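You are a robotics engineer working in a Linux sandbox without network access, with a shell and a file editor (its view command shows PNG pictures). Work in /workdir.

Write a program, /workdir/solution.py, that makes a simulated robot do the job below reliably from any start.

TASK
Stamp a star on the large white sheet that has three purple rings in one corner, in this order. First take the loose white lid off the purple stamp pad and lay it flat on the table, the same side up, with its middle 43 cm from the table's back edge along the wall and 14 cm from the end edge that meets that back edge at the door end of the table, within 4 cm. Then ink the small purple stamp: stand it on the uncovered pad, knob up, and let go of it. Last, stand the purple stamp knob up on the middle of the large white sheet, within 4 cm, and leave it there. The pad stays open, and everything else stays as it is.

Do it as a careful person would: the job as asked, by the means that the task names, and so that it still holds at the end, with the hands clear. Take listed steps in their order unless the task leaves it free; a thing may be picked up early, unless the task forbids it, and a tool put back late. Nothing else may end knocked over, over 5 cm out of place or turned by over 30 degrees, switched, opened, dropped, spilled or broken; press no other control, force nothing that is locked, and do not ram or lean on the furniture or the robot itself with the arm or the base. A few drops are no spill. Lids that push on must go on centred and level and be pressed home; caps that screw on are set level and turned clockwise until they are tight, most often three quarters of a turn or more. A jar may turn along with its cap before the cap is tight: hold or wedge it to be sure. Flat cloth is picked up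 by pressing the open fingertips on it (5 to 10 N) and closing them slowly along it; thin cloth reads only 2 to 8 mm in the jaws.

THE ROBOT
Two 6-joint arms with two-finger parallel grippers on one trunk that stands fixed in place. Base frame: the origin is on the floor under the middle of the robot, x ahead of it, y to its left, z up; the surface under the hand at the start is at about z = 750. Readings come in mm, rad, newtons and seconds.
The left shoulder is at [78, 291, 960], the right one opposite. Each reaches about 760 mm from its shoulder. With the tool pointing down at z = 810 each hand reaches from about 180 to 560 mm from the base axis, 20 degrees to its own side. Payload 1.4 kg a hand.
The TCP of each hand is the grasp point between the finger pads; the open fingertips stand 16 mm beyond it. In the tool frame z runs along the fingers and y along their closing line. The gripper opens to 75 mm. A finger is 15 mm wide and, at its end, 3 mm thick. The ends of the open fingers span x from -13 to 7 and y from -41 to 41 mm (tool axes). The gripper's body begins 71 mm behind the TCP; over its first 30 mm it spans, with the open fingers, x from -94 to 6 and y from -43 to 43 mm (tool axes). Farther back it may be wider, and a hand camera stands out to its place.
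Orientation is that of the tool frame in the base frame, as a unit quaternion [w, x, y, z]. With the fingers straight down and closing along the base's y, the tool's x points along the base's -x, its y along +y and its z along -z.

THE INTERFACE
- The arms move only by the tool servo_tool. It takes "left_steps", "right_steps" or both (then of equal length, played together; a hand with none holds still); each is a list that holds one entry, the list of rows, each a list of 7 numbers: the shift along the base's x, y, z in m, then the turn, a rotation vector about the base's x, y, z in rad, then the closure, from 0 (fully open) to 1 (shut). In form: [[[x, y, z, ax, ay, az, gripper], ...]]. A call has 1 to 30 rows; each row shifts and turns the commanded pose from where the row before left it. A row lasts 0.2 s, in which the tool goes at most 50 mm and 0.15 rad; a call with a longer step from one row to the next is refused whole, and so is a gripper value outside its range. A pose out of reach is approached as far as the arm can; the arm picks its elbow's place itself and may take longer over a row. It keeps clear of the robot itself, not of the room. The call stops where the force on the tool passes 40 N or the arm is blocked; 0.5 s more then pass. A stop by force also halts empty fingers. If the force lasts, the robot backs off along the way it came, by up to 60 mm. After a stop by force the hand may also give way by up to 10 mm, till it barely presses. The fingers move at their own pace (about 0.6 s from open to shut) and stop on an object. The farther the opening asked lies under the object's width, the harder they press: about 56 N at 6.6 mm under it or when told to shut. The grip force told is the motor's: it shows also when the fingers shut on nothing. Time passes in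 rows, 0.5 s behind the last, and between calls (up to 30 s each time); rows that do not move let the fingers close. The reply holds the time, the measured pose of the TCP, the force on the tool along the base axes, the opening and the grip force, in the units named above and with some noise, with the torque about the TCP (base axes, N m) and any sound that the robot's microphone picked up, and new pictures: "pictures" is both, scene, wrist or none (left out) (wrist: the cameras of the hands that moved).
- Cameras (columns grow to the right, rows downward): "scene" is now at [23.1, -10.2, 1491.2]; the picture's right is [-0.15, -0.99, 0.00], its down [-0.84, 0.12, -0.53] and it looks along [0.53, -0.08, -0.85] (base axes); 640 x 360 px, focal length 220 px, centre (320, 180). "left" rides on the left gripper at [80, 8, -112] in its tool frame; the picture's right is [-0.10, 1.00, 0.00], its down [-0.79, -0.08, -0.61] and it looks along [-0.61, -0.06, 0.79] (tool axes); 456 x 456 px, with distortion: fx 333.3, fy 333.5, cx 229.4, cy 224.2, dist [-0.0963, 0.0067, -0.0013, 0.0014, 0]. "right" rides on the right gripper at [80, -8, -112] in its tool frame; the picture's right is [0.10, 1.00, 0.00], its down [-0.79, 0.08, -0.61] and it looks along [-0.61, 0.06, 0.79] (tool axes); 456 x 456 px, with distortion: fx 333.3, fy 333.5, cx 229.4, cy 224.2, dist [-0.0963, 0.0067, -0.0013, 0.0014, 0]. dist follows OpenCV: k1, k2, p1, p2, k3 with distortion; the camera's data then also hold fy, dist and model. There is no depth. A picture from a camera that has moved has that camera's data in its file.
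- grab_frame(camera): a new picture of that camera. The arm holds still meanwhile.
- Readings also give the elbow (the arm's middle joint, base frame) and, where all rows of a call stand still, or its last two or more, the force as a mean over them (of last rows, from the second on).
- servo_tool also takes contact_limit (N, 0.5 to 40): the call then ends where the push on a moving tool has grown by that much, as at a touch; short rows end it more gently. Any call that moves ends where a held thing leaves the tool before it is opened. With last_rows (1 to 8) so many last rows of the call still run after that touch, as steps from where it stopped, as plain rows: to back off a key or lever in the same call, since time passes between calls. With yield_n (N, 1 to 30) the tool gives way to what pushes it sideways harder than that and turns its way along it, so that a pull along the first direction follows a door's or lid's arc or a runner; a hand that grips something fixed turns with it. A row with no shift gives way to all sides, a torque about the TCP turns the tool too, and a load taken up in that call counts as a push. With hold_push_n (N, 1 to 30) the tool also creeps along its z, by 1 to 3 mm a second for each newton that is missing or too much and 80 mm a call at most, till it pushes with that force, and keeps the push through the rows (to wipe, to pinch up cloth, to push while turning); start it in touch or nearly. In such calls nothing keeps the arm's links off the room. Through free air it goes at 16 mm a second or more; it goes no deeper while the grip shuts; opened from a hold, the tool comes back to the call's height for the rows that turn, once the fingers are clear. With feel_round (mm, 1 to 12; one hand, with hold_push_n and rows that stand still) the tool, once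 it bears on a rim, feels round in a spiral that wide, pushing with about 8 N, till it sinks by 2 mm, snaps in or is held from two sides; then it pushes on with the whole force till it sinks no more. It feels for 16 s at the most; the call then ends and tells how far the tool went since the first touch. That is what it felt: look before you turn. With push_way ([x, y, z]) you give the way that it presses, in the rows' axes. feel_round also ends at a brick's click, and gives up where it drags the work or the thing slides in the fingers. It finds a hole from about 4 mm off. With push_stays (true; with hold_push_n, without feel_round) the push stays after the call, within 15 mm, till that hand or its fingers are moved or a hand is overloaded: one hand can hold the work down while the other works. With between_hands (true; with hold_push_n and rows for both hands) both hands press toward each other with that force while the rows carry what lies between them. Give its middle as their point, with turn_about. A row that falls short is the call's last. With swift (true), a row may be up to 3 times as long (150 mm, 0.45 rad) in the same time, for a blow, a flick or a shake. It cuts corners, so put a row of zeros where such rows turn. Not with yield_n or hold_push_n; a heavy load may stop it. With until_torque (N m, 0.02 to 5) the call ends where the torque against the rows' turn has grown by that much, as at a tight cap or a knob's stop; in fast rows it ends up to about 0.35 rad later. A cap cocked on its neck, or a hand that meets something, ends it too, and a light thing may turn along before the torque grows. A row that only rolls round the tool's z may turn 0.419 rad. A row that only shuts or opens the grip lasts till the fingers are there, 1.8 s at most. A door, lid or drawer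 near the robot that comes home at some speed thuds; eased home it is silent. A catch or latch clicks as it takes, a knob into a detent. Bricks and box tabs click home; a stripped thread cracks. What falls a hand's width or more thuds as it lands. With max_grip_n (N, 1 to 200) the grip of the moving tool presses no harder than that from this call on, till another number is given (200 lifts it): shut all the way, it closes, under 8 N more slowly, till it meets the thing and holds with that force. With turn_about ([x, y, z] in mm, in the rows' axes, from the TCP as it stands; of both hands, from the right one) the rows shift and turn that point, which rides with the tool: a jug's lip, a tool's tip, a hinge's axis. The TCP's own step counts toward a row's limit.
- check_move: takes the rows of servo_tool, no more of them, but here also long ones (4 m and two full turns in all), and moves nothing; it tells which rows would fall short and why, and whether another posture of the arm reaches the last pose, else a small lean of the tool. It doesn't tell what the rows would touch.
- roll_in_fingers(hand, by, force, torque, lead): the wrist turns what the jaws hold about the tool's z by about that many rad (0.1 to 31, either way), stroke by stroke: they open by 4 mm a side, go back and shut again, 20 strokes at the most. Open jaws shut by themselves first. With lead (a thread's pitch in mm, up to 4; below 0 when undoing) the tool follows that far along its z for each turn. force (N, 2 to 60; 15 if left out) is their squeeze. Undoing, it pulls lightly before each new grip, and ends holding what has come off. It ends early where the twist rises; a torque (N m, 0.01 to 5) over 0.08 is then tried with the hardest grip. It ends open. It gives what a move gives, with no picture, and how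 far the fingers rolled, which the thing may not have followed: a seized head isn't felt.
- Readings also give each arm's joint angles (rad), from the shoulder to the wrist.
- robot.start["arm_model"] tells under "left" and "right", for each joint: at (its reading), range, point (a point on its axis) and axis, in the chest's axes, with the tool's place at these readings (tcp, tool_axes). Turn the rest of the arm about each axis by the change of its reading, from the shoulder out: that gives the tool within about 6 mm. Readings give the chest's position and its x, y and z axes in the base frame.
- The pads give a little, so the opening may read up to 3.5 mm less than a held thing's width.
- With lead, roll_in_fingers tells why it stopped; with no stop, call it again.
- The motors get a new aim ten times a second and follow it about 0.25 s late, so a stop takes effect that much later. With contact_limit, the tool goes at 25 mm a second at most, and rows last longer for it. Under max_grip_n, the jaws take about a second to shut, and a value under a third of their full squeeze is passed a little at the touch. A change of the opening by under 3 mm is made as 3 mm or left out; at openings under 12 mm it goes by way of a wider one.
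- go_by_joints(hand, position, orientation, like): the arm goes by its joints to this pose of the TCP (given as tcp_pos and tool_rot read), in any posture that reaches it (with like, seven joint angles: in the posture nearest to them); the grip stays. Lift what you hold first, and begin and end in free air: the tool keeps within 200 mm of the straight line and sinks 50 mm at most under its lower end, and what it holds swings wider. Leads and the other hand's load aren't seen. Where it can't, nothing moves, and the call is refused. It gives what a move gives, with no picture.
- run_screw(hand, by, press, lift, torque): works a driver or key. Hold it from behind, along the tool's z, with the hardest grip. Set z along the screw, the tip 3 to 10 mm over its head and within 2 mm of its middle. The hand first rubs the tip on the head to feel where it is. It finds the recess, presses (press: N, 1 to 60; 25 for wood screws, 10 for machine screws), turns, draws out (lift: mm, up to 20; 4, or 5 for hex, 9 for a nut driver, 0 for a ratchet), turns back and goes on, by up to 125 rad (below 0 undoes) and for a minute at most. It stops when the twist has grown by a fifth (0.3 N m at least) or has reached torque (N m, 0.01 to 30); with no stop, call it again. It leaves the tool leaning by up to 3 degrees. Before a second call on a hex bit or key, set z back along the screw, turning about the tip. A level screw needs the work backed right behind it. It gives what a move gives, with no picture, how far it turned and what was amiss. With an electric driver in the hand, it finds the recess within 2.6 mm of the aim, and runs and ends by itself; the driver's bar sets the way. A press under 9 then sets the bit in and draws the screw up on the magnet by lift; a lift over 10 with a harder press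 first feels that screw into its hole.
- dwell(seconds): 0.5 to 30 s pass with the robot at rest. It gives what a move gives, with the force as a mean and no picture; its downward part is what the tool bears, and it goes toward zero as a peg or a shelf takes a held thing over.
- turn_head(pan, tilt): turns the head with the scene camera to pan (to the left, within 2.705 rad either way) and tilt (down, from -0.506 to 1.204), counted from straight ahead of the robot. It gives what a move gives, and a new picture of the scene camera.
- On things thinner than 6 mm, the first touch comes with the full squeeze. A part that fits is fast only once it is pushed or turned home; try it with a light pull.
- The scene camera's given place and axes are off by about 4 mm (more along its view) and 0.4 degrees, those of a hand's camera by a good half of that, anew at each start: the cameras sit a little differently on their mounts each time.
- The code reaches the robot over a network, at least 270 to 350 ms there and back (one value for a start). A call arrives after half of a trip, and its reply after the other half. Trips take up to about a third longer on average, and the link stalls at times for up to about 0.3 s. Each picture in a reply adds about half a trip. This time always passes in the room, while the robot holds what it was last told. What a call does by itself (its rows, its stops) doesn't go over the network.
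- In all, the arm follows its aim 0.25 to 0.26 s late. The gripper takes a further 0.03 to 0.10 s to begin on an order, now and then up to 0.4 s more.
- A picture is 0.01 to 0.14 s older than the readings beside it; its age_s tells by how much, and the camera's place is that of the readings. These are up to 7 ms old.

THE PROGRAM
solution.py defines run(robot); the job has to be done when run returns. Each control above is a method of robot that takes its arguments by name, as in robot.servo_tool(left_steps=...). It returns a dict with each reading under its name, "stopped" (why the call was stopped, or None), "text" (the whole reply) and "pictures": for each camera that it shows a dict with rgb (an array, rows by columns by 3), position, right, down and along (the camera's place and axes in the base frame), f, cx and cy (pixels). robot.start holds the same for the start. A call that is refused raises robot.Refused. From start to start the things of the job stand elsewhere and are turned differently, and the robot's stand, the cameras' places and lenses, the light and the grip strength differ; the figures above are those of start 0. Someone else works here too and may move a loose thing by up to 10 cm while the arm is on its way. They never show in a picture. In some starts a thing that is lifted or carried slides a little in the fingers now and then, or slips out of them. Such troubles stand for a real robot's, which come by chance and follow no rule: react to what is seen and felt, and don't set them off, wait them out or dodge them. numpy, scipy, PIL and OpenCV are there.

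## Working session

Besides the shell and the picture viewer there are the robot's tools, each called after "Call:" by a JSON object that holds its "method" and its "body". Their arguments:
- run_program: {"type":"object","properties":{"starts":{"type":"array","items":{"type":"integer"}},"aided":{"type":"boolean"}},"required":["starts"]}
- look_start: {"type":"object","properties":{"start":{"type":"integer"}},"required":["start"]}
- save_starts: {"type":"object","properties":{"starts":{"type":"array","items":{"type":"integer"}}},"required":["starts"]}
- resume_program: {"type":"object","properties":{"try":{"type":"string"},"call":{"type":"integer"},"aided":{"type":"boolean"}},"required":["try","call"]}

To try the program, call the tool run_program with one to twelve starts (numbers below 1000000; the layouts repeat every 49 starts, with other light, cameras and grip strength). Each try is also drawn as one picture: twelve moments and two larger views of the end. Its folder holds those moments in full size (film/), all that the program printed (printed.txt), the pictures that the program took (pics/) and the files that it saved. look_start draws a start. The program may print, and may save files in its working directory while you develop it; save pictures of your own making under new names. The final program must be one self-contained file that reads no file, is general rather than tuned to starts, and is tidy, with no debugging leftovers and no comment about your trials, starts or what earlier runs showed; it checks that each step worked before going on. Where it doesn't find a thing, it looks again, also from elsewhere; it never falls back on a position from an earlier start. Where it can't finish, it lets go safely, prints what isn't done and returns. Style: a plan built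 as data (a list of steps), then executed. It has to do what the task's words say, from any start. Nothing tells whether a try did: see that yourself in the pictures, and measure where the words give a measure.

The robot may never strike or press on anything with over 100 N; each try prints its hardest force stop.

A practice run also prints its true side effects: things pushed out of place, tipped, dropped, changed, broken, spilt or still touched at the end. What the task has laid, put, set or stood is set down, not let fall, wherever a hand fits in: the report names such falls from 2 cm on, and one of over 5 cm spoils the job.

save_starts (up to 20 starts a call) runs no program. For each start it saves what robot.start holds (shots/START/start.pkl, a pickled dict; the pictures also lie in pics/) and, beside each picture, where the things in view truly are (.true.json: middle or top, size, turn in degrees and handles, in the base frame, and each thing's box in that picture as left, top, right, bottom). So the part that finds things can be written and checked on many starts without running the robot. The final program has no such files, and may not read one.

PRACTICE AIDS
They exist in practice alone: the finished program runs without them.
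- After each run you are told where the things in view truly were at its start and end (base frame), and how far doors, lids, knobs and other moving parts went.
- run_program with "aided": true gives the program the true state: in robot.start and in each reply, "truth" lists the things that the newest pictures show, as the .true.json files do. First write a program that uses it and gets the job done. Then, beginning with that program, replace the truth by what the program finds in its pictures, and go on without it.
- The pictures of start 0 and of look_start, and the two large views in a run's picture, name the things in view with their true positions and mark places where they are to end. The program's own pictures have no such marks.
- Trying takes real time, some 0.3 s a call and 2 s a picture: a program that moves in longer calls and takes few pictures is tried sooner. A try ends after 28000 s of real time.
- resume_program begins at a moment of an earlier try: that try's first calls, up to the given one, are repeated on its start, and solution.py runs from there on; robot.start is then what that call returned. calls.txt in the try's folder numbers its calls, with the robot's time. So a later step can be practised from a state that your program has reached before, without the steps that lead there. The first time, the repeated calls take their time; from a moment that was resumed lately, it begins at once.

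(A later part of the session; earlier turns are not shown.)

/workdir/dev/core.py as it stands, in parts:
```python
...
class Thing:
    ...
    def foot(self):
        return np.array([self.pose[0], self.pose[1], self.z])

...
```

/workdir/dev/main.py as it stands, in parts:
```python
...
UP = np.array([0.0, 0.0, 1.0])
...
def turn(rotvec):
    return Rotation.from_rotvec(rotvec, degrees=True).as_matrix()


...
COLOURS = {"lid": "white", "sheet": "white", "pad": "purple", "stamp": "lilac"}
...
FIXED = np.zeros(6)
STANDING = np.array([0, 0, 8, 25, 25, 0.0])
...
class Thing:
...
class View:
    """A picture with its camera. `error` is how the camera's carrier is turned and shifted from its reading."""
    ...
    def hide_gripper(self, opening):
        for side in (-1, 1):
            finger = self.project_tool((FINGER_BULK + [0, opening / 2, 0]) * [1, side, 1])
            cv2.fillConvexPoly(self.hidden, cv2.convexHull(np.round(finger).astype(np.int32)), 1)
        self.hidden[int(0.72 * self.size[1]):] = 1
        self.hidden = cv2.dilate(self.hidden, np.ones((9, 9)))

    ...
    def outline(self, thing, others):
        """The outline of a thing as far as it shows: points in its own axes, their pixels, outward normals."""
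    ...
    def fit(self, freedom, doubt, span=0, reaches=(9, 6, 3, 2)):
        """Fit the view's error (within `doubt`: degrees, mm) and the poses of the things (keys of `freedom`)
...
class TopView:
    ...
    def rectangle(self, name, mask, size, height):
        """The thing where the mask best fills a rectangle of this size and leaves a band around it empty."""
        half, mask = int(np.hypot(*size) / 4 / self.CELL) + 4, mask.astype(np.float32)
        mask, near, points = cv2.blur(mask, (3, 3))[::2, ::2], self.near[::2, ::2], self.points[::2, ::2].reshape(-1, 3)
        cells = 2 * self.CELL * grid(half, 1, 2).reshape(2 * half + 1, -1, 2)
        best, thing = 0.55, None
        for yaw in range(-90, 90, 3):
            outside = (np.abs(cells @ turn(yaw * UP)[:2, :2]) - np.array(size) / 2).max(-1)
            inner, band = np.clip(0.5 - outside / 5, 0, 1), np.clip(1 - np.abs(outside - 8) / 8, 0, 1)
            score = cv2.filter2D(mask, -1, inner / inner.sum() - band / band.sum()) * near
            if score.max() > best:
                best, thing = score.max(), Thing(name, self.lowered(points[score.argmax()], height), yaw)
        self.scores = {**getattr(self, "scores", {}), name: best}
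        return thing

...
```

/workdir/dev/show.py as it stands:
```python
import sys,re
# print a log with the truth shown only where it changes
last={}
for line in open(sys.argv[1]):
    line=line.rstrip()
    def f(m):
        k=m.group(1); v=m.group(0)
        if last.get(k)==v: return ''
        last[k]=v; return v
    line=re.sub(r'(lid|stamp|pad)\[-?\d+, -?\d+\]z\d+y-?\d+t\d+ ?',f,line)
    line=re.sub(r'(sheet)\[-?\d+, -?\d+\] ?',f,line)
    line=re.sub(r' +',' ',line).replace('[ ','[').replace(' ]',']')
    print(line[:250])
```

```bash
cd /workdir; sed -i 's/best, thing = 0.55, None/best, thing = 0.65, None/' dev/main.py; python3 dev/show.py runs/014_start11/printed.txt | sed -n 1,100p | cut -c1-220; ls runs/014_start11 | head -50
```

```text
 #1 t4.4 l d[-60.8 359. -2.8] at[228.9 520.9 1001.2] F[-2.6 -4.2 -2.7] w75.0 g0.2 el1.54 cam1112 lid[638, 119]z752y-19t0 stamp[593, -70]z750y138t0 pad[638, 121]z750y-19t0 sheet[716, -119]
 #2 t8.8 r d[-85.7 -411.5 33.5] at[229.9 -519.5 1002.] F[-2.4 5. -3.4] w75.0 g0.0 el1.54 cam1113 
SURVEY #4 sheet[722.4 -115.8 750.]y44.8t0 lid[645.2 126.2 752.3]y-18.4t0 stamp[598.1 -67.9 750.]y0.0t0 pad[645.2 126.2 750.]y-18.4t0 goal [399.7 205. 750.] | 
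== inspect left None
 #5 t16.9 l d[291.9 -359. -130.9] at[519.2 161.9 872.7] F[-6.3 2.4 -0.2] w75.0 g0.0 el1.50 cam936 
LOOK #6 l err[-2.3 1.8 2.2 -1.8 3.8 4.5] tcp[523.7 164.5 869.5] sh0.94 lid[642.4 119.8 752.3]y-18.3t0q0.98 | 
== orient_lid left None
LOOK #7 l err[-2.3 1.9 2.2 -1.9 4.1 4.3] tcp[523.8 164.8 869.8] sh0.94 lid[640.7 114.3 752.3]y162.0t0q0.78 | 
LOOK #8 l err[-2.3 1.9 2.2 -2. 4.1 4.3] tcp[523.9 164.8 869.7] sh0.94 lid[642.6 120. 752.3]y-18.3t0q0.97 | 
== approach left None
 #9 t21.8 l d[75.9 -34.5 -52.3] at[599.5 128.1 823.1] F[-7.4 2.9 0.4] w75.0 g0.0 el1.11 cam878 
LOOK #10 l err[-2.8 1.4 2.3 -0.6 3.5 5.1] tcp[603.1 130.9 818.9] sh1.00 lid[642. 119.7 752.3]y-18.1t0q0.98 | 
 #11 t25.1 l d[-3.5 3.1 -28.2] at[597.5 128.7 798.2] F[-3.5 1.3 1.6] w75.0 g0.1 el1.13 cam855 
 #12 t27.1 l d[-1. 0.2 8.] at[592.1 130.5 791.9] F[6.9 -2.6 -0.8] w75.0 g0.0 el1.16 cam851 
 #13 t29.0 l d[1.4 -1.1 4.1] at[592.7 129.6 794.9] F[-3.8 1.1 -1.4] w75.0 g0.1 el1.15 cam854 
LOOK #14 l err[-2.7 1.5 2.3 0.2 1.8 5.3] tcp[595.3 130.8 790.1] sh1.00 lid[641.5 119.7 752.3]y-18.0t0q0.96 | 
 #15 t32.2 l d[-3.4 3.3 -32.3] at[593.6 130.7 778.3] F[-0.3 -0.5 1.9] w75.0 g0.1 el1.17 cam837 
LOOK #16 l err[-2.6 1.4 2.3 0.4 1.3 3.7] tcp[595.1 131.6 774.8] sh1.00 lid[640.7 120. 752.3]y-18.1t0q0.95 | 
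== take left 28
 #17 t35.8 l d[0. 0. 0.] at[594.3 131.3 776.8] F[-0.7 0.2 1.4] w64.5 g13.8 el1.17 cam835 lid[638, 119]z752y-18t0 
 #18 t38.4 l d[4.7 -1.5 33.9] at[591.7 131.9 789.9] F[0.9 -0.5 -2.7] w64.5 g13.9 el1.15 cam850 lid[635, 120]z762y-18t1 pad[636, 121]z750y-18t0 
 #19 t40.6 l d[4.2 -1.1 7.2] at[596.4 130.7 799.1] F[1.7 -0.5 -2.1] w64.5 g13.5 el1.14 cam856 lid[640, 118]z773y-18t0 
== check_pad_stayed left 28
LOOK #20 l err[-2.7 1.6 2.2 0.4 1.2 5.6] tcp[598.9 131.2 794.] sh1.00 pad[641.1 120.6 750.]y-17.8t0q0.92 lid[644.2 118.5 773.2]y-17.5t0q0.88 | 
== carry left 28
 #21 t44.9 l d[-58.7 26.1 -0.2] at[538.4 156.2 803.9] F[6.3 -2.1 -1.6] w51.3 g0.0 el1.59 cam860 lid[575, 129]z750y-29t8 sheet[716, -119] stopped in row 9 (left hand): the held thing left the tool; the commanded pose is n
Trouble at 'lay the lid on the table': the lid slipped out of the fingers
 #22 t47.3 l d[0. 0. 0.] at[538.6 155.9 804.2] F[-3.7 0.9 0.1] w75.0 g0.1 el1.59 cam861 sheet[716, -119]
 #23 t50.0 l d[-25.5 7.6 59.4] at[516.1 162.5 859.8] F[5.5 -1.7 -1.] w75.0 g0.0 el1.62 cam918 
 #24 t54.6 l d[-285.3 357.1 145.8] at[229.8 518.6 1010.1] F[-1.2 -2.1 -1.7] w75.0 g0.1 el1.53 cam1119 
SURVEY #26 sheet[722.1 -116.6 750.]y45.0t0 lid[586.9 134.7 750.]y-24.4t0 pad[652.3 112.9 750.]y70.9t0 stamp[594.6 -66.9 750.]y0.0t0 goal [399.7 205. 750.] | 
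== inspect left None
 #27 t62.0 l d[231.6 -348.9 -136.5] at[458.8 174.8 874.] F[-5.6 1.6 0.1] w75.0 g0.0 el1.86 cam935 
LOOK #28 l err[-1.4 1.3 2.3 -18.9 6.9 30.6] tcp[490.2 171.7 855.4] sh0.86 lid[604.5 120.9 750.]y-29.0t0q0.79 | 
== orient_lid left None
LOOK #29 l err[-1.2 1.3 2.5 -19.9 8.6 31.2] tcp[491.7 172.9 855.2] sh0.86 lid[601.9 115.3 750.]y152.7t0q0.72 | 
LOOK #30 l err[-1.2 1.3 2.5 -20.2 8.6 31.3] tcp[492.1 172.9 855.2] sh0.86 lid[605.7 121.6 750.]y-29.1t0q0.79 | 
== approach left None
 #31 t67.0 l d[72.6 -30. -40.2] at[533. 142.5 836.8] F[-5.5 2.6 0.7] w75.0 g0.1 el1.55 cam893 
LOOK #32 l err[-1.1 1.1 2.6 -19.9 7. 32.7] tcp[566.9 138.3 818.3] sh0.93 lid[606.8 121.8 750.]y-29.8t0q0.75 | 
 #33 t70.4 l d[-2.1 5.6 -29.2] at[533.3 145.3 811.7] F[-0.7 -0.2 2.] w75.0 g0.0 el1.58 cam869 
 #34 t72.4 l d[-1.5 2.4 -1.9] at[529.6 148.8 805.8] F[-4.2 0.5 0.9] w75.0 g0.1 el1.58 cam866 
 #35 t74.4 l d[7.3 -2.7 13.1] at[533.3 147.4 809.1] F[-3.1 0.9 -1.5] w75.0 g0.1 el1.57 cam868 
LOOK #36 l err[-1.1 1.2 2.8 -26. 3.4 36.5] tcp[572.6 137.2 789.9] sh0.92 lid[612.1 119.2 750.]y-30.2t0q0.73 | 
 #37 t77.6 l d[-5.9 5.6 -30.8] at[533.2 150.3 791.9] F[0.1 -0.2 2.] w75.0 g0.2 el1.60 cam850 
 #38 t79.5 l d[-1.6 1.1 -1.9] at[531.2 152.6 787.8] F[-2. 0.1 1.9] w75.0 g0.0 el1.61 cam847 
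 #39 t81.5 l d[4.5 -3.3 12.6] at[530.9 151.4 789.8] F[-1.6 0.8 -1.4] w75.0 g0.1 el1.60 cam849 
LOOK #40 l err[-1.9 0.6 3.5 -32.9 3.6 42.2] tcp[578.4 138.5 768.6] sh0.90 lid[617.2 117.9 750.]y-31.2t0q0.70 | 
== take left 28
 #41 t88.9 l d[0. 0. 0.] at[532.4 151.4 790.3] F[3. -0.9 -1.1] w0.0 g43.9 el1.60 cam849 
Trouble at 'lay the lid on the table': the fingers did not get hold of the lid
 #42 t91.5 l d[0. 0. 0.] at[532.3 151.3 790.4] F[2.8 -0.9 -1.1] w74.8 g0.0 el1.60 cam849 
 #43 t94.1 l d[-0.5 0.2 30.6] at[529.8 152.5 816.7] F[1.1 -0.5 -2.6] w74.8 g0.1 el1.57 cam877 
 #44 t96.9 l d[-26.9 8.3 61.4] at[507.6 158.6 881.6] F[4.9 -1. -1.] w74.8 g0.0 el1.58 cam942 
 #45 t101.1 l d[-297.2 336. 159.6] at[221.7 478.8 1039.7] F[-2.9 -5.5 -5.4] w74.8 g0.0 el1.54 cam1149 sheet[716, -119] ['left hand out of reach, approached as far as the arm can: row 16 (row 16: joint 4 at its end (1 is 
SURVEY #47 sheet[723. -115.5 750.]y44.9t0 lid[586.3 135.4 750.]y-24.6t0 pad[653.3 113. 750.]y71.9t0 stamp[596.8 -67.3 750.]y0.0t0 goal [399.7 205. 750.] | sheet[716, -119]
== inspect left None
 #48 t108.6 l d[194.4 -297.2 -148.9] at[412.2 185.7 890.5] F[-3.2 1.9 0.2] w74.8 g0.1 el2.03 cam953 
LOOK #49 l err[-4.3 3. 1.6 -33.9 -7.3 29.6] tcp[452.5 167. 880.3] sh0.68 lid[581.2 130.8 750.]y-27.1t0q0.29 | 
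LOOK #50 l err[-4.3 3. 1.6 -33.9 -7.3 29.6] tcp[452.5 167. 880.3] lid[615.4 113.5 750.]y-26.6t0q0.77 | 
== orient_lid left None
LOOK #51 l err[-4.3 2.8 1.5 -31.7 -8.2 28.7] tcp[449.9 166.6 880.2] sh0.66 lid[611.1 107.7 750.]y154.4t0q0.75 | 
LOOK #52 l err[-4.5 2.8 1.3 -30.4 -9.6 27.4] tcp[447.9 165.7 880.8] sh0.66 lid[613.2 112.6 750.]y-26.3t0q0.86 | 
== approach left None
 #53 t114.8 l d[125.6 -31.8 -66.9] at[541. 151.3 827.] F[-5.9 0.9 0.9] w74.8 g0.1 el1.57 cam880 
LOOK #54 l err[-4.5 3.5 1.3 -27.8 -6.7 30.7] tcp[576.6 132. 816.1] sh0.66 lid[615.7 109.8 750.]y-27.5t0q0.80 | 
 #55 t118.2 l d[-2.5 -4.7 -26.4] at[541.8 148.1 803.7] F[-0.1 0.2 2.1] w74.8 g0.0 el1.59 cam856 
 #56 t120.1 l d[-0.5 2.5 6.4] at[537.5 150. 797.9] F[5.1 -1.6 -1.1] w74.8 g0.2 el1.62 cam851 
 #57 t122.1 l d[1.5 -0.2 4.4] at[536. 150.8 797.8] F[1.1 -0.4 -2.5] w74.8 g0.0 el1.62 cam852 
 #58 t124.1 l d[1.7 -2.6 3.9] at[537.2 149.1 801.5] F[-0.4 0.6 -2.7] w74.8 g0.1 el1.61 cam855 
LOOK #59 l err[-4.6 3.8 0.6 -34.4 -4.8 35.2] tcp[580.7 128.7 789.7] sh0.62 lid[625.3 105.1 750.]y-27.2t0q0.81 | 
 #60 t127.1 l d[-2.9 -3.4 -31.8] at[541.6 145. 786.6] F[-1.6 0.5 1.9] w74.8 g0.0 el1.62 cam838 
 #61 t129.0 l d[-2. 0.8 -4.5] at[539.3 144.7 781.2] F[-3. 1.5 1.5] w74.8 g0.1 el1.63 cam833 
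LOOK #62 l err[-4.7 4.1 -0.4 -44. -4.4 40.] tcp[593. 120.7 771.1] sh0.66 lid[637.6 99.9 750.]y-26.4t0q0.75 | 
== take left 28
 #63 t132.7 l d[0. 0. 0.] at[539.1 144.9 780.5] F[-1.2 0.6 1.3] w62.7 g13.1 el1.63 cam833 lid[583, 132]z750y-19t8 
 #64 t135.2 l d[4.4 -1.3 33.1] at[537. 145.5 797.9] F[0.1 0.2 -2.9] w62.7 g13.1 el1.61 cam851 lid[580, 133]z767y-19t7 
 #65 t137.2 l d[2.2 -0.2 4.6] at[539.1 145.4 803.1] F[2.5 -0.2 -2.2] w62.7 g13.3 el1.60 cam856 lid[582, 134]z772y-19t7 
== check_pad_stayed left 28
== carry left 28
 #66 t140.0 l d[-56.3 35.4 -1.7] at[485.7 177.9 806.2] F[3.9 -1.5 -1.6] w62.7 g13.2 el1.93 cam858 lid[527, 161]z776y-23t8 
 #67 t142.8 l d[-56.5 34.2 -2.5] at[429.2 211.6 805.3] F[4.1 -1.5 -2.1] w62.7 g13.0 el2.21 cam857 lid[469, 191]z774y-28t8 
 #68 t145.6 l d[-54.7 33.2 -0.8] at[375.9 245.1 805.7] F[3.2 -1.6 -1.8] w62.7 g13.0 el2.43 cam856 lid[414, 221]z775y-33t8 
 #69 t148.3 l d[-57.1 33.9 -2.] at[318.3 280.2 803.7] F[3.9 -0.7 -1.7] w62.7 g12.2 el2.63 cam855 lid[355, 252]z773y-38t8 
== set_down left 28
 #70 t150.7 l d[-1.6 -2.3 -18.4] at[319.1 278.2 789.9] F[-0.1 1.5 2.6] w62.7 g12.5 el2.64 cam841 lid[356, 251]z760y-38t6 
 stand at read z 780.0
 #71 t152.5 l d[-1. -0.1 -3.] at[317.4 277.6 786.5] F[-0.7 1.1 2.6] w62.7 g12.8 el2.65 cam838 lid[354, 251]z756y-38t6 
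 #72 t154.2 l d[-1.8 -0.2 -3.1] at[315.9 277. 783.5] F[-0.4 1.4 2.2] w62.7 g12.8 el2.66 cam835 lid[353, 250]z753y-38t6 
 #73 t157.0 l d[0. 0. -4.4] at[314.6 277. 778.6] F[-1.4 0.5 2.] w74.7 g0.1 el2.67 cam830 lid[354, 251]z750y-38t0 
 #74 t159.6 l d[4.4 0.4 36.8] at[315.7 277. 810.2] F[0.3 -0. -3.2] w74.7 g0.1 el2.62 cam862 
 #75 t162.3 l d[-22.7 5. 61.] at[293.3 282.3 871.2] F[0.9 -0.9 -2.8] w74.7 g0.0 el2.55 cam922 
== inspect left 28
 #76 t164.9 l d[-18.7 -37.3 5.2] at[277.9 244.5 880.8] F[2.5 1.5 1.1] w74.7 g0.0 el2.62 cam936 
LOOK #77 l err[-1.8 2.2 1.8 -10.2 5.1 10.2] tcp[292.7 244.6 877.] sh1.00 lid[367.8 247. 750.]y-37.8t0q0.93 | 
 #78 t170.4 l d[-48.7 263.9 133.5] at[228.8 506.8 1013.6] F[-1.7 -3.4 -2.5] w74.7 g0.0 el1.57 cam1121 
SURVEY #79 sheet[723. -115.5 750.]y44.9t0 lid[355.3 257.2 750.]y-38.4t0 pad[642.3 127.4 750.]y-18.5t0 stamp[595.3 -66.9 750.]y0.0t0 goal [399.7 205. 750.] | 
== inspect left None
 #80 t175.8 l d[94.5 -251.6 -141.3] at[323.8 258.6 875.5] F[0.2 0.7 2.2] w74.7 g0.1 el2.50 cam933 
LOOK #81 l err[-1.5 1.8 2.7 -6.4 10. 6.8] tcp[333.8 267.3 872.4] sh0.84 lid[363.9 255.5 750.]y-38.7t0q0.97 | 
calls.txt
film
film.png
log.pkl
pics
printed.txt
solution.py
v006_l.png
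v007_l.png
v008_l.png
v010_l.png
v014_l.png
v016_l.png
v020_l.png
v028_l.png
v029_l.png
v030_l.png
v032_l.png
v036_l.png
v040_l.png
v049_l.png
v050_l.png
v051_l.png
v052_l.png
v054_l.png
v059_l.png
v062_l.png
v077_l.png
v081_l.png
v082_l.png
v083_l.png
v085_l.png
v089_l.png
v091_l.png
v102_l.png
v106_l.png
v108_l.png
v112_l.png
v121_l.png
v133_l.png
v137_r.png
v139_r.png
v141_r.png
v153_r.png
v163_r.png
```

```bash
cd /workdir; cat > dev/hyp.py <<'E'
import sys,pickle,copy,time; sys.path.insert(0,'/workdir/dev')
from main import *
np.set_printoptions(precision=1,suppress=True,linewidth=200)
def looks(run): return [l for l in pickle.load(open(f'/workdir/runs/{run}/log.pkl','rb')) if l['kind']=='look']
def view_of(l):
    h=l['hand']; r=l['reply']; w,x,y,z=r[h+'_tool_rot']
    v=View(r['pictures'][h],l['grey'],(np.array(r[h+'_tcp_pos']),Rotation.from_quat([x,y,z,w]).as_matrix()),l['mount'])
    v.hide_gripper(r[h+'_gripper_width']); v.error=l['before'][1].copy()
    T={}
    for n,f,a,fr in l['before'][0]:
        t=Thing(n,f); t.axes=a.copy(); T[n]=t
    return v,T
def draw(l,v,things,scale=2):
    im=cv2.resize(l['reply']['pictures'][l['hand']]['rgb'][...,::-1],None,fx=scale,fy=scale,interpolation=cv2.INTER_CUBIC)
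    for t in things:
        for u in v.outline(t,things)[1]: cv2.circle(im,(int((u[0]+.5)*scale),int((u[1]+.5)*scale)),1,(0,255,0),-1)
    return im
def th(t): return f"{t.name}{t.foot}y{t.yaw:.1f} up{t.axes[:,2]*57.3}"
if __name__=='__main__':
    ims=[]
    for run,n in (('014_start11',6),('014_start11',28)):
        l=next(l for l in looks(run) if l['n']==n)
        v,T=view_of(l); e0=v.error.copy()
        m=v.fit({T['sheet']:FIXED},(4,10),57); print(run,n,'sheet alone',m,v.error)
        for flip in (0,180):
            for name,z,tilt,fr in (('flat',T['lid'].foot[2],0,STANDING),('tilt',756,8,np.array([3,3,8,25,25,2.])),('perch',763,0,np.array([3,3,8,25,25,2.]))):
                t0=time.time()
                lid=Thing('lid',np.r_[T['lid'].foot[:2],z],T['lid'].yaw); lid.axes=lid.axes@turn([0,-tilt,0])@turn(flip*UP)
                v.error=e0.copy()
                m=v.fit({T['sheet']:FIXED,lid:fr},(4,10),57)
                print(' ',flip,name,{k:round(x,2) for k,x in m.items()},v.error,th(lid),round(time.time()-t0,1))
                if n==28: ims.append(draw(l,v,[T['sheet'],lid],1))
    cv2.imwrite('/tmp/h.png',np.vstack([np.hstack(ims[:3]),np.hstack(ims[3:])]))
E
python3 dev/hyp.py
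```

```text
014_start11 6 sheet alone {'sheet': np.float64(0.9516129032258065)} [-2.4  2.1  2.2 -0.9  4.6  0.8]
  0 flat {'sheet': np.float64(0.94), 'lid': np.float64(0.98)} [-2.3  1.8  2.2 -1.8  3.8  4.5] lid[642.4 119.8 752.3]y-18.3 up[ 0.   0.  57.3] 0.2
  0 tilt {'sheet': np.float64(0.95), 'lid': np.float64(0.98)} [-2.4  2.1  2.2 -0.3  4.4 -0.1] lid[638.  122.1 755.6]y-18.2 up[ 0.6 -0.4 57.3] 0.2
  0 perch {'sheet': np.float64(0.69), 'lid': np.float64(0.98)} [-4.6  1.9  0.3  0.6 11.6 -7.3] lid[638.8 137.9 762.3]y-15.6 up[ 0.1 -1.4 57.3] 0.3
  180 flat {'sheet': np.float64(0.95), 'lid': np.float64(0.78)} [-2.3  1.9  2.2 -1.9  4.3  3.9] lid[640.8 114.3 752.3]y162.1 up[ 0.   0.  57.3] 0.2
  180 tilt {'sheet': np.float64(0.95), 'lid': np.float64(0.44)} [-2.4  2.1  2.2 -1.   4.6  1.1] lid[640.4 114.8 755.9]y161.9 up[-4.3  1.5 57.1] 0.3
  180 perch {'sheet': np.float64(0.66), 'lid': np.float64(0.77)} [-4.4  1.7  0.7  1.4 13.9 -7.8] lid[637.4 133.4 762.3]y164.3 up[-0.2 -1.5 57.3] 0.3
014_start11 28 sheet alone {'sheet': np.float64(0.948051948051948)} [-2.3  1.9  2.1 -2.7  4.6  4.4]
  0 flat {'sheet': np.float64(0.86), 'lid': np.float64(0.79)} [ -1.4   1.3   2.3 -18.9   6.9  30.6] lid[604.5 120.9 750. ]y-29.0 up[ 0.   0.  57.3] 0.3
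  0 tilt {'sheet': np.float64(0.95), 'lid': np.float64(0.84)} [-2.3  1.9  2.1 -2.7  4.5  5. ] lid[586.8 125.  757.1]y-28.4 up[-1.7  0.5 57.3] 0.3
  0 perch {'sheet': np.float64(0.94), 'lid': np.float64(0.83)} [-2.5  2.   2.  -2.1  3.8  2.8] lid[581.7 127.3 761. ]y-28.1 up[-0.8 -0.  57.3] 0.3
  180 flat {'sheet': np.float64(0.93), 'lid': np.float64(0.28)} [-2.   2.   2.2 -4.1  6.3  6. ] lid[601.9 130.5 750. ]y166.6 up[ 0.   0.  57.3] 0.3
  180 tilt {'sheet': np.float64(0.95), 'lid': np.float64(0.56)} [-2.1  1.9  2.2 -3.4  5.5  6. ] lid[591.1 135.4 758.1]y163.8 up[-4.6 -7.  56.7] 0.3
  180 perch {'sheet': np.float64(0.95), 'lid': np.float64(0.59)} [-2.1  1.9  2.1 -3.4  5.5  5.6] lid[581.9 138.6 764.7]y162.0 up[-2.3 -6.4 56.9] 0.3
```

View /tmp/h.png

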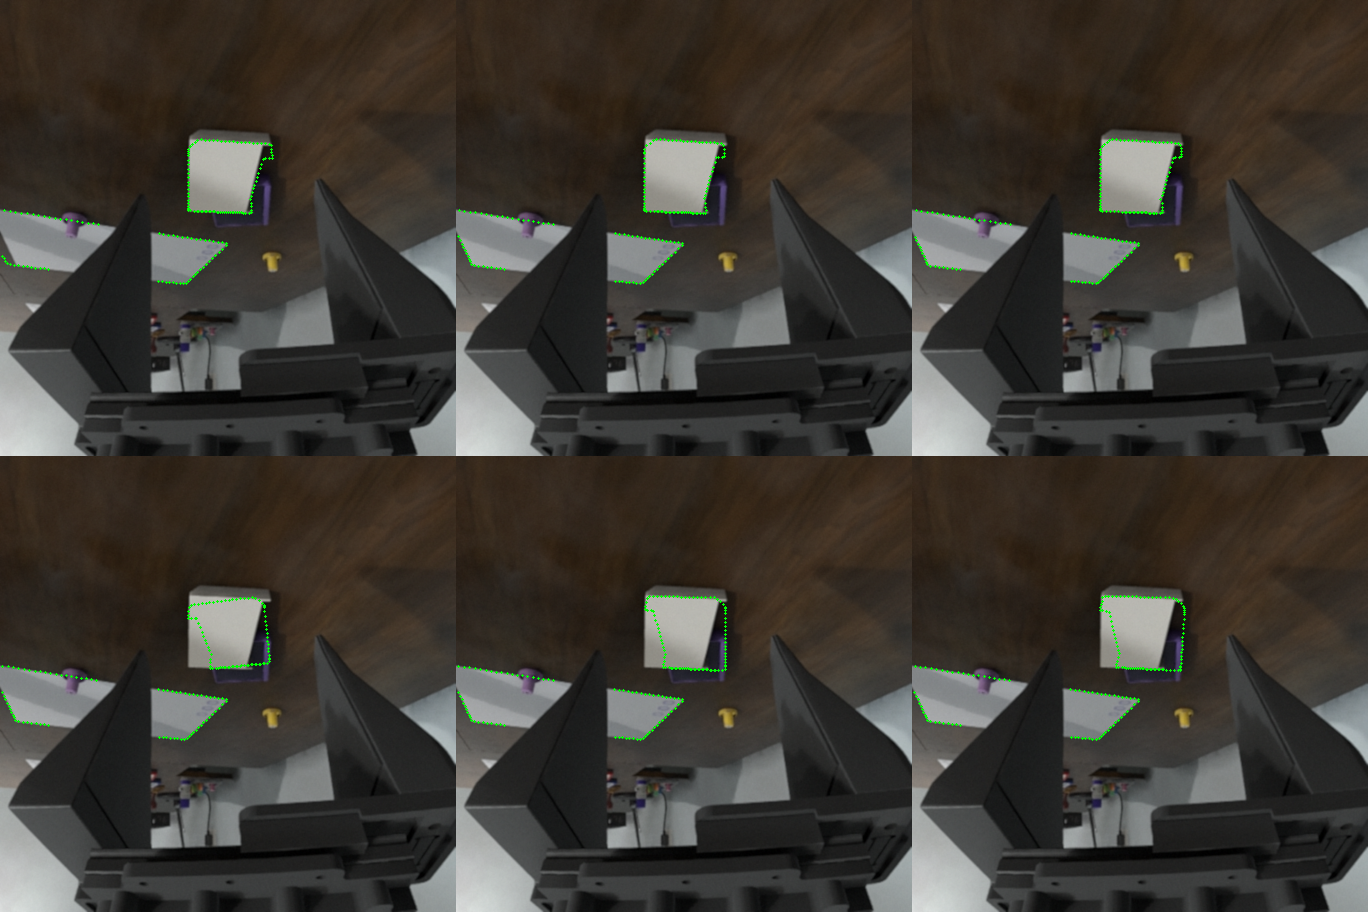

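```bash
cd /workdir; cat > dev/lidcol.py <<'E'
from hyp import *
import main,glob
cv2.setNumThreads(1)
def maps(v,l,kind):
    rgb=cv2.GaussianBlur((l['reply']['pictures'][l['hand']]['rgb']*(l['grey'].mean()/l['grey'])).astype(np.float32),(0,0),0.8)
    mn=rgb.min(2)
    v.maps['pale']={'white':v.maps['white'],'logmin':80*np.log(mn+10),'logmin3':60*np.log(mn+3),'logw':v.maps['shade']}[kind]
COLOURS['lid']='pale'
def job(run):
    out=[]
    for l in looks(run):
        b=l['before']; fr={n:f for n,_,_,f in b[0]}
        if 'lid' not in fr or (run=='014_start11' and 28<l['n']<78): continue
        row=f"{run} #{l['n']}"
        for kind in ('white','logmin','logmin3'):
            v,T=view_of(l); maps(v,l,kind)
            m=v.fit({T[n]:fr[n] for n in T},b[2],b[3])
            p,R=v.carrier; rel=T['lid'].foot-(p+R@v.error[3:])
            row+=f" | q{m['lid']:.2f} e{v.error[3:]} rel{rel}"
        out.append(row)
    return out
if __name__=='__main__':
    from multiprocessing import Pool
    runs=[d.split('/')[-1] for d in sorted(glob.glob('/workdir/runs/01[34]*'))]
    for o in Pool(2).map(job,runs): print('\n'.join(o))
E
cd dev; OMP_NUM_THREADS=1 python3 lidcol.py | sed 's/  */ /g; s/\[ /[/g; s/ \]/]/g; s/start/s/'
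```

```text
013_s11 #6 | q0.98 e[-1.8 3.3 4.5] rel[118.9 -44. -116.6] | q0.99 e[-5. 4.1 10.1] rel[114.9 -43.4 -113.] | q0.99 e[-5.4 4.2 10.8] rel[114.4 -43.4 -112.6]
013_s11 #7 | q0.78 e[-2. 3.7 4.3] rel[117.1 -49.9 -116.9] | q0.74 e[-4.6 4.3 8.7] rel[115.6 -43.6 -114.1] | q0.73 e[-5. 4.3 9.3] rel[115.1 -43.5 -113.7]
013_s11 #8 | q0.98 e[-2.1 3.6 4.8] rel[118.7 -44.1 -116.5] | q0.98 e[-4.8 3.8 9.9] rel[115. -43.2 -113.2] | q0.98 e[-5.2 3.9 10.5] rel[114.5 -43.2 -112.8]
013_s11 #10 | q0.97 e[-0.6 3.4 4.8] rel[40.9 -11.7 -68.] | q0.97 e[-2.1 3.1 7.2] rel[39.2 -11.4 -66.7] | q0.97 e[-2.3 3.2 7.5] rel[39. -11.4 -66.6]
013_s11 #13 | q0.97 e[0.5 1.4 4.9] rel[46.2 -10.3 -36.2] | q0.97 e[-0.9 1.4 6.6] rel[44.8 -10. -35.5] | q0.97 e[-1.2 1.5 6.8] rel[44.6 -10. -35.4]
013_s11 #15 | q0.98 e[0.4 1.1 3.9] rel[46.1 -11.3 -19.8] | q0.97 e[-1.8 1. 5.6] rel[44.9 -11.1 -19.5] | q0.97 e[-1.9 1.1 5.7] rel[44.7 -11. -19.4]
013_s11 #20 | q0.88 e[0.2 1.1 5.8] rel[46.3 -12.6 -19.2] | q0.90 e[0.1 1.2 5.7] rel[45.7 -12.3 -19.] | q0.90 e[0.2 1.2 5.6] rel[45.5 -12.2 -19.]
013_s11 #34 | q0.97 e[-4.1 9.2 5.3] rel[70.7 -21.4 -117.2] | q0.97 e[-4. 9.5 8.4] rel[68.5 -21.4 -114.3] | q0.97 e[-4. 9.8 8.8] rel[68.2 -21.4 -114.]
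013_s2 #6 | q0.98 e[-0.4 0.6 0.8] rel[118.2 -52. -120.1] | q0.97 e[-3.1 2.7 5.5] rel[114.7 -51.9 -117.1] | q0.97 e[-3.3 2.8 5.9] rel[114.4 -51.8 -116.8]
013_s2 #7 | q0.78 e[-0.5 0.7 0.4] rel[116.4 -58. -120.5] | q0.73 e[-2.7 2.4 3.9] rel[115.7 -51.7 -118.3] | q0.73 e[-2.9 2.5 4.3] rel[115.4 -51.7 -118.1]
013_s2 #8 | q0.99 e[-0.5 0.5 0.7] rel[118.2 -52. -120.2] | q0.97 e[-2.7 1.9 5.1] rel[115.1 -51.6 -117.3] | q0.97 e[-3. 2. 5.6] rel[114.7 -51.5 -116.9]
013_s2 #10 | q0.97 e[0.9 -0. 1.5] rel[41.3 -11.6 -65.5] | q0.97 e[-0.5 -0.1 3.5] rel[39.9 -11.5 -64.4] | q0.97 e[-0.7 -0. 3.8] rel[39.7 -11.5 -64.3]
013_s2 #12 | q0.96 e[1.7 -1.1 1.3] rel[46. -11.8 -38.4] | q0.98 e[0.3 -1.5 2.8] rel[44.8 -11.5 -37.8] | q0.98 e[-0. -1.5 3.] rel[44.7 -11.4 -37.7]
013_s2 #14 | q0.92 e[2.2 -1.5 0.9] rel[44. -11.3 -20.1] | q0.95 e[0.5 -1.9 2.2] rel[43. -11. -19.7] | q0.95 e[0.3 -2. 2.3] rel[42.9 -10.9 -19.7]
013_s2 #18 | q0.87 e[1.8 -1.8 2.1] rel[44.2 -11.9 -19.8] | q0.86 e[1.7 -1.9 2.2] rel[43.3 -11.6 -19.5] | q0.86 e[1.7 -1.9 2.2] rel[43.2 -11.6 -19.5]
013_s2 #33 | q0.97 e[-0.6 -0.2 1.5] rel[55.8 -19.6 -115.3] | q0.87 e[-2.9 -0.2 4.6] rel[54.5 -19.2 -113.5] | q0.83 e[-2.9 -0.3 4.8] rel[54.4 -19.2 -113.3]
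013_s5 #6 | q0.98 e[-5.4 1.9 1.2] rel[111.6 -50.3 -120.5] | q0.98 e[-7.8 2.4 5.7] rel[108.5 -49.5 -117.6] | q0.98 e[-8. 2.4 6.1] rel[108.2 -49.4 -117.3]
013_s5 #7 | q0.78 e[-5.3 2.1 0.6] rel[109.9 -56.3 -121.] | q0.74 e[-7.4 2.7 4.3] rel[109.3 -49.7 -118.6] | q0.74 e[-7.6 2.7 4.8] rel[109. -49.6 -118.3]
013_s5 #8 | q0.98 e[-5.5 2.3 1.1] rel[111.6 -50.5 -120.6] | q0.98 e[-7.6 2.5 5.1] rel[108.7 -49.6 -117.9] | q0.98 e[-7.8 2.5 5.6] rel[108.4 -49.6 -117.6]
013_s5 #10 | q0.96 e[-3.9 0.3 1.8] rel[41.1 -9.3 -66.3] | q0.97 e[-5.1 -0.1 3.6] rel[39.8 -9. -65.3] | q0.97 e[-5.3 0. 3.8] rel[39.6 -9. -65.3]
013_s5 #13 | q0.96 e[-3.2 -1.1 1.4] rel[44.1 -10.5 -39.4] | q0.97 e[-5.1 -1.8 3.2] rel[42.8 -10.2 -38.7] | q0.97 e[-5.3 -1.7 3.3] rel[42.7 -10.2 -38.7]
013_s5 #15 | q0.94 e[-3. -2.3 1.] rel[43.9 -11.2 -20.6] | q0.97 e[-4.7 -2.5 2.3] rel[42.8 -10.9 -20.2] | q0.97 e[-4.9 -2.6 2.4] rel[42.7 -10.9 -20.2]
013_s5 #19 | q0.91 e[-3.5 -2.1 2.5] rel[43.4 -13.2 -19.8] | q0.86 e[-3.6 -2. 2.5] rel[42.7 -12.9 -19.6] | q0.86 e[-3.6 -2. 2.5] rel[42.7 -12.9 -19.5]
013_s5 #33 | q0.98 e[-6.4 2. 0.1] rel[54.4 -22.8 -118.2] | q0.98 e[-8.7 2.9 3.6] rel[52.9 -22.5 -116.] | q0.95 e[-8.9 2.8 3.9] rel[52.8 -22.4 -115.8]
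013_s6 #6 | q0.98 e[-3.4 -5.2 -8.3] rel[119.3 -49.7 -127.9] | q0.99 e[-5.5 -4.7 -4.3] rel[116.4 -48.9 -125.3] | q0.99 e[-5.7 -4.6 -3.9] rel[116. -48.8 -125.]
013_s6 #7 | q0.77 e[-3.1 -5.5 -8.9] rel[117.7 -55.4 -128.3] | q0.58 e[-4.5 -5.6 -6.2] rel[116.6 -51.5 -126.5] | q0.73 e[-5.2 -4.7 -5.3] rel[116.7 -48.9 -126.]
013_s6 #8 | q0.98 e[-3. -5.7 -8.7] rel[119.6 -49.5 -128.1] | q0.99 e[-4.9 -5.5 -4.8] rel[116.7 -48.7 -125.4] | q0.99 e[-5.3 -5.4 -4.2] rel[116.2 -48.6 -125.1]
013_s6 #10 | q0.97 e[-1.7 -5.2 -10.3] rel[44.6 -13.7 -66.5] | q0.97 e[-2.5 -5.6 -8.9] rel[43.4 -13.4 -65.8] | q0.97 e[-2.6 -5.6 -8.7] rel[43.2 -13.3 -65.8]
013_s6 #12 | q0.96 e[-1.6 -5.8 -10.6] rel[41.6 -11.4 -39.2] | q0.96 e[-2.8 -5.2 -9.5] rel[40.7 -11.3 -39.] | q0.96 e[-3. -5.2 -9.4] rel[40.6 -11.3 -39.]
013_s6 #17 | q0.93 e[-0.9 -6.1 -10.5] rel[46. -12.2 -18.9] | q0.95 e[-1.3 -5.3 -10.1] rel[45.4 -12.2 -18.9] | q0.95 e[-1.4 -5.1 -10.] rel[45.4 -12.2 -18.9]
013_s6 #20 | q0.90 e[-1.3 -6.7 -9.5] rel[46.5 -12.9 -18.7] | q0.95 e[-1.3 -6.7 -9.4] rel[46.2 -12.8 -18.6] | q0.95 e[-1.3 -6.7 -9.4] rel[46.1 -12.8 -18.6]
013_s6 #36 | q0.97 e[-5. -5.5 -7.7] rel[91. -45.7 -120.3] | q0.97 e[-8. -3.6 -3.6] rel[88.6 -45.2 -117.7] | q0.97 e[-8.3 -3.5 -3.2] rel[88.4 -45.1 -117.5]
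014_s11 #6 | q0.98 e[-1.8 3.8 4.5] rel[118.7 -44.7 -117.2] | q0.98 e[-5. 4.5 9.8] rel[114.8 -44. -113.9] | q0.98 e[-5.3 4.6 10.3] rel[114.4 -44. -113.6]
014_s11 #7 | q0.78 e[-1.9 4.1 4.3] rel[116.9 -50.6 -117.5] | q0.74 e[-4.6 4.5 8.3] rel[115.7 -44. -115.] | q0.73 e[-5. 4.5 9.] rel[115.2 -43.9 -114.6]
014_s11 #8 | q0.97 e[-2. 4.1 4.3] rel[118.7 -44.8 -117.4] | q0.98 e[-4.7 4.4 9.3] rel[115.1 -44.1 -114.2] | q0.97 e[-5. 4.5 9.8] rel[114.7 -44.1 -113.9]
014_s11 #10 | q0.98 e[-0.6 3.5 5.1] rel[38.9 -11.3 -66.6] | q0.97 e[-2. 3.4 7.3] rel[37.3 -11.1 -65.5] | q0.98 e[-2.2 3.5 7.5] rel[37.1 -11.1 -65.3]
014_s11 #14 | q0.96 e[0.2 1.8 5.3] rel[46.2 -11.1 -37.8] | q0.97 e[-1.3 1.9 7.] rel[44.7 -10.9 -37.] | q0.97 e[-1.6 2. 7.2] rel[44.5 -10.9 -36.9]
014_s11 #16 | q0.95 e[0.4 1.3 3.7] rel[45.5 -11.6 -22.5] | q0.97 e[-1.6 1.5 5.3] rel[44.3 -11.3 -22.] | q0.97 e[-1.8 1.7 5.4] rel[44.1 -11.4 -22.]
014_s11 #20 | q0.88 e[0.4 1.2 5.6] rel[45.3 -12.7 -20.9] | q0.88 e[0.2 1.2 5.6] rel[44. -12.6 -20.4] | q0.86 e[0.2 1.2 5.6] rel[44.1 -12.5 -20.4]
014_s11 #28 | q0.79 e[-18.9 6.9 30.6] rel[114.3 -50.8 -105.4] | q0.53 e[-4.4 6.3 8.5] rel[114.5 -50.3 -118.1] | q0.53 e[-4.7 6.7 9.3] rel[113.9 -50.3 -117.5]
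014_s11 #81 | q0.97 e[-6.4 10. 6.8] rel[30.1 -11.7 -122.4] | q0.99 e[-1.7 13. 7.3] rel[28.7 -12.4 -119.4] | q0.99 e[0.7 15. 6.6] rel[28.4 -12.7 -118.8]
014_s11 #82 | q0.83 e[-5.3 12.2 6.9] rel[25.5 -17.2 -121.7] | q0.66 e[-5.5 10.9 9.] rel[24.5 -17.3 -120.] | q0.65 e[-6.4 10.1 9.3] rel[24.5 -17.3 -120.2]
014_s11 #83 | q0.97 e[-6.1 12. 6.5] rel[30.1 -12. -122.3] | q0.99 e[-3.5 13.3 8.2] rel[28.6 -12.4 -119.6] | q0.98 e[-3.4 13.5 8.4] rel[28.4 -12.4 -119.3]
014_s11 #85 | q0.92 e[-2.1 11.2 5.2] rel[40.5 -30.1 -62.] | q0.96 e[-3.1 10.6 7.5] rel[39.3 -29.1 -60.4] | q0.96 e[-3. 10.5 7.7] rel[39.1 -28.9 -60.2]
014_s11 #89 | q0.92 e[1.8 11.5 3.5] rel[39.8 -28.7 -39.2] | q0.97 e[0.4 11. 5.4] rel[38.7 -28. -38.3] | q0.97 e[0.4 11. 5.5] rel[38.6 -27.9 -38.2]
014_s11 #91 | q0.82 e[1.1 11.3 3.2] rel[36.6 -28.7 -20.3] | q0.89 e[1. 11.3 3.7] rel[36. -28.2 -19.8] | q0.89 e[1. 11.3 3.8] rel[35.9 -28.1 -19.8]
014_s11 #102 | q0.96 e[-5.2 13.4 5.7] rel[68.4 -19.6 -116.7] | q0.98 e[-4.9 14.3 9.] rel[66.1 -19.8 -113.6] | q0.98 e[-4.9 14.6 9.3] rel[65.9 -19.8 -113.3]
014_s12 #6 | q0.97 e[-4.9 -3.7 -2.8] rel[122.2 -35.4 -123.1] | q0.98 e[-7.9 -2.6 2.] rel[118.5 -35.2 -120.2] | q0.98 e[-8.3 -2.4 2.5] rel[118.1 -35.2 -119.9]
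014_s12 #7 | q0.77 e[-4.8 -3.6 -3.4] rel[120.6 -41.3 -123.5] | q0.75 e[-7.3 -2.9 0.7] rel[119.3 -35.2 -121.] | q0.75 e[-7.6 -2.9 1.3] rel[118.9 -35.1 -120.7]
014_s12 #8 | q0.97 e[-4.8 -3.9 -2.9] rel[122.3 -35.4 -123.1] | q0.97 e[-7.5 -3.4 1.7] rel[118.8 -34.9 -120.2] | q0.97 e[-7.8 -3.3 2.2] rel[118.4 -34.8 -119.9]
014_s12 #10 | q0.98 e[-3.7 -3.8 -2.8] rel[41.3 -11.6 -66.2] | q0.97 e[-5.1 -3.6 -0.9] rel[39.8 -11.5 -65.1] | q0.97 e[-5.4 -3.5 -0.6] rel[39.6 -11.5 -65.]
014_s12 #15 | q0.94 e[-2.1 -3.9 -3.] rel[45.4 -12.6 -38.3] | q0.95 e[-4.1 -4.3 -1.3] rel[44.1 -12.2 -37.7] | q0.95 e[-4.3 -4.2 -1.2] rel[44. -12.2 -37.6]
014_s12 #18 | q0.97 e[-2.1 -4.2 -3.8] rel[44.6 -12.5 -20.] | q0.97 e[-4. -4.7 -2.6] rel[43.6 -12.1 -19.7] | q0.98 e[-4.3 -4.5 -2.4] rel[43.4 -12.1 -19.7]
014_s12 #22 | q0.81 e[-2.8 -5.2 -2.4] rel[47.4 -13.2 -17.1] | q0.88 e[-2.9 -5.2 -2.4] rel[46.7 -12.9 -16.9] | q0.88 e[-2.9 -5.2 -2.4] rel[46.6 -12.9 -16.8]
014_s12 #36 | q0.97 e[-6.7 2.2 -2.4] rel[73.4 -22.7 -118.9] | q0.97 e[-6.9 1.7 0.7] rel[71.4 -22.6 -116.1] | q0.97 e[-6.8 1.8 1.1] rel[71. -22.5 -115.7]
014_s15 #6 | q0.99 e[-3.7 4.9 -1.3] rel[114.6 -57.2 -121.7] | q0.98 e[-6.3 6.5 3.] rel[111.4 -56.8 -119.1] | q0.98 e[-6.6 6.2 3.6] rel[111. -56.5 -118.7]
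014_s15 #7 | q0.78 e[-3.6 5.3 -2.] rel[112.9 -63.6 -122.3] | q0.79 e[-5.7 6.4 1.8] rel[110.1 -63.1 -119.9] | q0.74 e[-6. 6.5 2.1] rel[111.9 -56.6 -119.7]
014_s15 #8 | q0.98 e[-3.8 5.2 -1.4] rel[114.6 -57.4 -121.8] | q0.98 e[-5.8 6.3 2.3] rel[111.8 -57. -119.4] | q0.98 e[-6.1 6.4 2.8] rel[111.4 -56.9 -119.1]
014_s15 #10 | q0.96 e[-3.5 3. -0.1] rel[40. -12. -66.3] | q0.98 e[-4.7 3.3 1.5] rel[38.7 -11.8 -65.6] | q0.98 e[-4.8 3.2 1.8] rel[38.5 -11.8 -65.5]
014_s15 #12 | q0.96 e[-3.2 3.1 -0.2] rel[42.9 -11.4 -38.9] | q0.98 e[-4.4 3.3 1.] rel[41.7 -11.2 -38.5] | q0.98 e[-4.5 3.3 1.2] rel[41.6 -11.1 -38.4]
014_s15 #19 | q0.96 e[-2.6 0.9 -0.8] rel[46.1 -10.3 -21.5] | q0.98 e[-3.8 1.2 0.2] rel[45.2 -10.1 -21.2] | q0.98 e[-3.9 1.2 0.3] rel[45.1 -10.1 -21.2]
014_s15 #22 | q0.90 e[-2.2 0.9 -0.2] rel[47.5 -12.4 -20.8] | q0.91 e[-2.3 0.9 -0.1] rel[47. -12.1 -20.6] | q0.90 e[-2.3 0.9 -0.1] rel[47. -12.2 -20.6]
014_s15 #36 | q0.98 e[-4. 3.6 -1.6] rel[91.9 -45.8 -121.1] | q0.98 e[-6.7 4.3 2.4] rel[89.9 -45. -118.7] | q0.98 e[-7. 4.5 2.8] rel[89.7 -45. -118.5]
014_s2 #6 | q0.99 e[-0.2 -0. 0.6] rel[118.7 -49.1 -120.7] | q0.98 e[-2.8 2.4 5.] rel[115.4 -49.2 -117.9] | q0.98 e[-3.1 2.6 5.5] rel[115. -49.2 -117.6]
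014_s2 #7 | q0.80 e[-0.2 -0.1 -0.1] rel[117.2 -55. -121.2] | q0.74 e[-2.2 1.7 3.3] rel[116.5 -48.8 -119.2] | q0.73 e[-2.5 1.9 3.7] rel[116.1 -48.8 -118.9]
014_s2 #8 | q0.99 e[-0.3 -0.1 0.7] rel[118.7 -49.1 -120.6] | q0.98 e[-2.5 1.7 4.6] rel[115.7 -49.1 -118.1] | q0.98 e[-2.7 1.8 5.] rel[115.3 -49. -117.9]
014_s2 #10 | q0.97 e[2. -0.3 1.2] rel[42.6 -11.5 -64.4] | q0.97 e[0.4 -0.6 3.3] rel[41.2 -11.3 -63.4] | q0.97 e[0.3 -0.6 3.5] rel[41. -11.3 -63.2]
014_s2 #12 | q0.96 e[2.6 -1.3 0.9] rel[43.3 -11.5 -41.] | q0.97 e[0.8 -1.8 2.7] rel[42. -11.3 -40.3] | q0.97 e[0.6 -1.6 2.9] rel[41.8 -11.3 -40.3]
014_s2 #15 | q0.96 e[3.1 -2. 1.1] rel[44.2 -11.7 -18.8] | q0.97 e[1.5 -2.5 2.4] rel[43.2 -11.4 -18.4] | q0.97 e[1.3 -2.5 2.5] rel[43.1 -11.4 -18.4]
014_s2 #19 | q0.91 e[2.3 -2.1 2.] rel[43.6 -10.3 -18.2] | q0.90 e[2.2 -2.2 2.1] rel[42.9 -10.1 -18.] | q0.89 e[2.2 -2.1 2.1] rel[42.9 -10.1 -18.]
014_s2 #32 | q0.97 e[-0.9 -0.1 1.2] rel[53. -23.2 -115.4] | q0.90 e[-2.9 0.3 4.3] rel[51.7 -22.8 -113.5] | q0.87 e[-3.1 0.3 4.6] rel[51.5 -22.8 -113.3]
014_s21 #6 | q0.98 e[9.4 -3.3 -6.] rel[130. -47.1 -121.3] | q0.99 e[6.4 -0.2 -1.5] rel[126.2 -47.6 -118.6] | q0.99 e[6.2 0.1 -1.2] rel[125.9 -47.6 -118.4]
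014_s21 #7 | q0.78 e[9.9 -3.8 -7.] rel[128.8 -52.9 -122.] | q0.77 e[7.4 -1.4 -3.1] rel[125.4 -53.2 -119.6] | q0.73 e[7.3 -1.2 -3.3] rel[127.5 -47.2 -119.8]
014_s21 #8 | q0.98 e[9.7 -3.7 -6.2] rel[130.1 -47. -121.3] | q0.97 e[7.2 -1.6 -2.1] rel[126.8 -47.1 -118.8] | q0.97 e[6.9 -1.4 -1.6] rel[126.3 -47. -118.4]
014_s21 #10 | q0.97 e[11.2 -1.5 -6.7] rel[41.1 -14.2 -68.] | q0.96 e[10.1 -1.9 -4.8] rel[39.7 -13.9 -66.9] | q0.96 e[9.4 -1.7 -4.3] rel[39.4 -13.9 -66.7]
014_s21 #12 | q0.96 e[11.9 -0.9 -6.7] rel[43.2 -12. -38.6] | q0.97 e[10.3 -1. -5.1] rel[41.9 -11.7 -38.] | q0.97 e[10. -0.9 -4.9] rel[41.7 -11.7 -37.9]
014_s21 #14 | q0.98 e[12.3 0. -7.2] rel[45.1 -13.5 -19.3] | q0.98 e[10.3 -0.9 -5.9] rel[44.2 -13.1 -19.] | q0.98 e[10.1 -0.8 -5.8] rel[44.1 -13.1 -19.]
014_s21 #19 | q0.85 e[11.2 -0.9 -5.5] rel[43.6 -13.3 -16.8] | q0.88 e[11.3 -1. -5.6] rel[44.6 -12.7 -17.3] | q0.87 e[11.4 -1. -5.6] rel[44.9 -12.6 -17.4]
014_s21 #31 | q0.98 e[7.4 -2.9 -5.1] rel[41.8 -21.9 -114.2] | q0.83 e[5.2 -2.3 -1.9] rel[40.5 -21.5 -112.2] | q0.83 e[5.1 -2.4 -1.8] rel[40.4 -21.5 -112.1]
014_s3 #6 | q0.98 e[7.4 -0.4 -1.1] rel[123.6 -52.4 -119.3] | q0.98 e[5.1 2. 2.6] rel[120.6 -52.7 -117.1] | q0.98 e[4.8 2.2 3.] rel[120.3 -52.7 -116.8]
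014_s3 #7 | q0.79 e[7.6 -0.8 -1.8] rel[122.2 -58.2 -119.8] | q0.78 e[5.7 1.2 1.7] rel[119.3 -58.3 -117.6] | q0.74 e[5.6 1.3 1.5] rel[121.4 -52.3 -117.8]
014_s3 #8 | q0.98 e[7.5 -0.6 -1.3] rel[123.7 -52.3 -119.5] | q0.98 e[5.6 1.1 2.1] rel[121. -52.4 -117.3] | q0.98 e[5.4 1.3 2.4] rel[120.7 -52.4 -117.1]
014_s3 #10 | q0.97 e[9.1 0.4 -1.3] rel[39.2 -13.8 -66.4] | q0.97 e[8. 0.4 0.6] rel[37.9 -13.7 -65.4] | q0.97 e[7.8 0.5 0.7] rel[37.8 -13.7 -65.3]
014_s3 #12 | q0.97 e[9.5 0.2 -1.7] rel[42.3 -11.7 -41.8] | q0.97 e[8.2 -0.1 -0.3] rel[41.2 -11.5 -41.2] | q0.97 e[8. -0.1 -0.1] rel[41. -11.4 -41.2]
014_s3 #14 | q0.92 e[9.7 0.8 -1.8] rel[42.9 -11.8 -19.7] | q0.95 e[8.3 0.2 -0.7] rel[42.1 -11.6 -19.4] | q0.95 e[8.2 0.3 -0.6] rel[42. -11.6 -19.4]
014_s3 #17 | q0.87 e[9.7 0.5 -0.4] rel[44.9 -12.2 -16.7] | q0.88 e[9.6 0.5 -0.4] rel[44.2 -12. -16.4] | q0.87 e[9.6 0.5 -0.4] rel[44.2 -12. -16.4]
014_s3 #29 | q0.98 e[5.9 1. -0.9] rel[38.8 -21.7 -116.4] | q0.99 e[4.5 0.8 1.7] rel[37.9 -21.4 -114.7] | q0.98 e[4.3 0.9 2.] rel[37.7 -21.3 -114.5]
```

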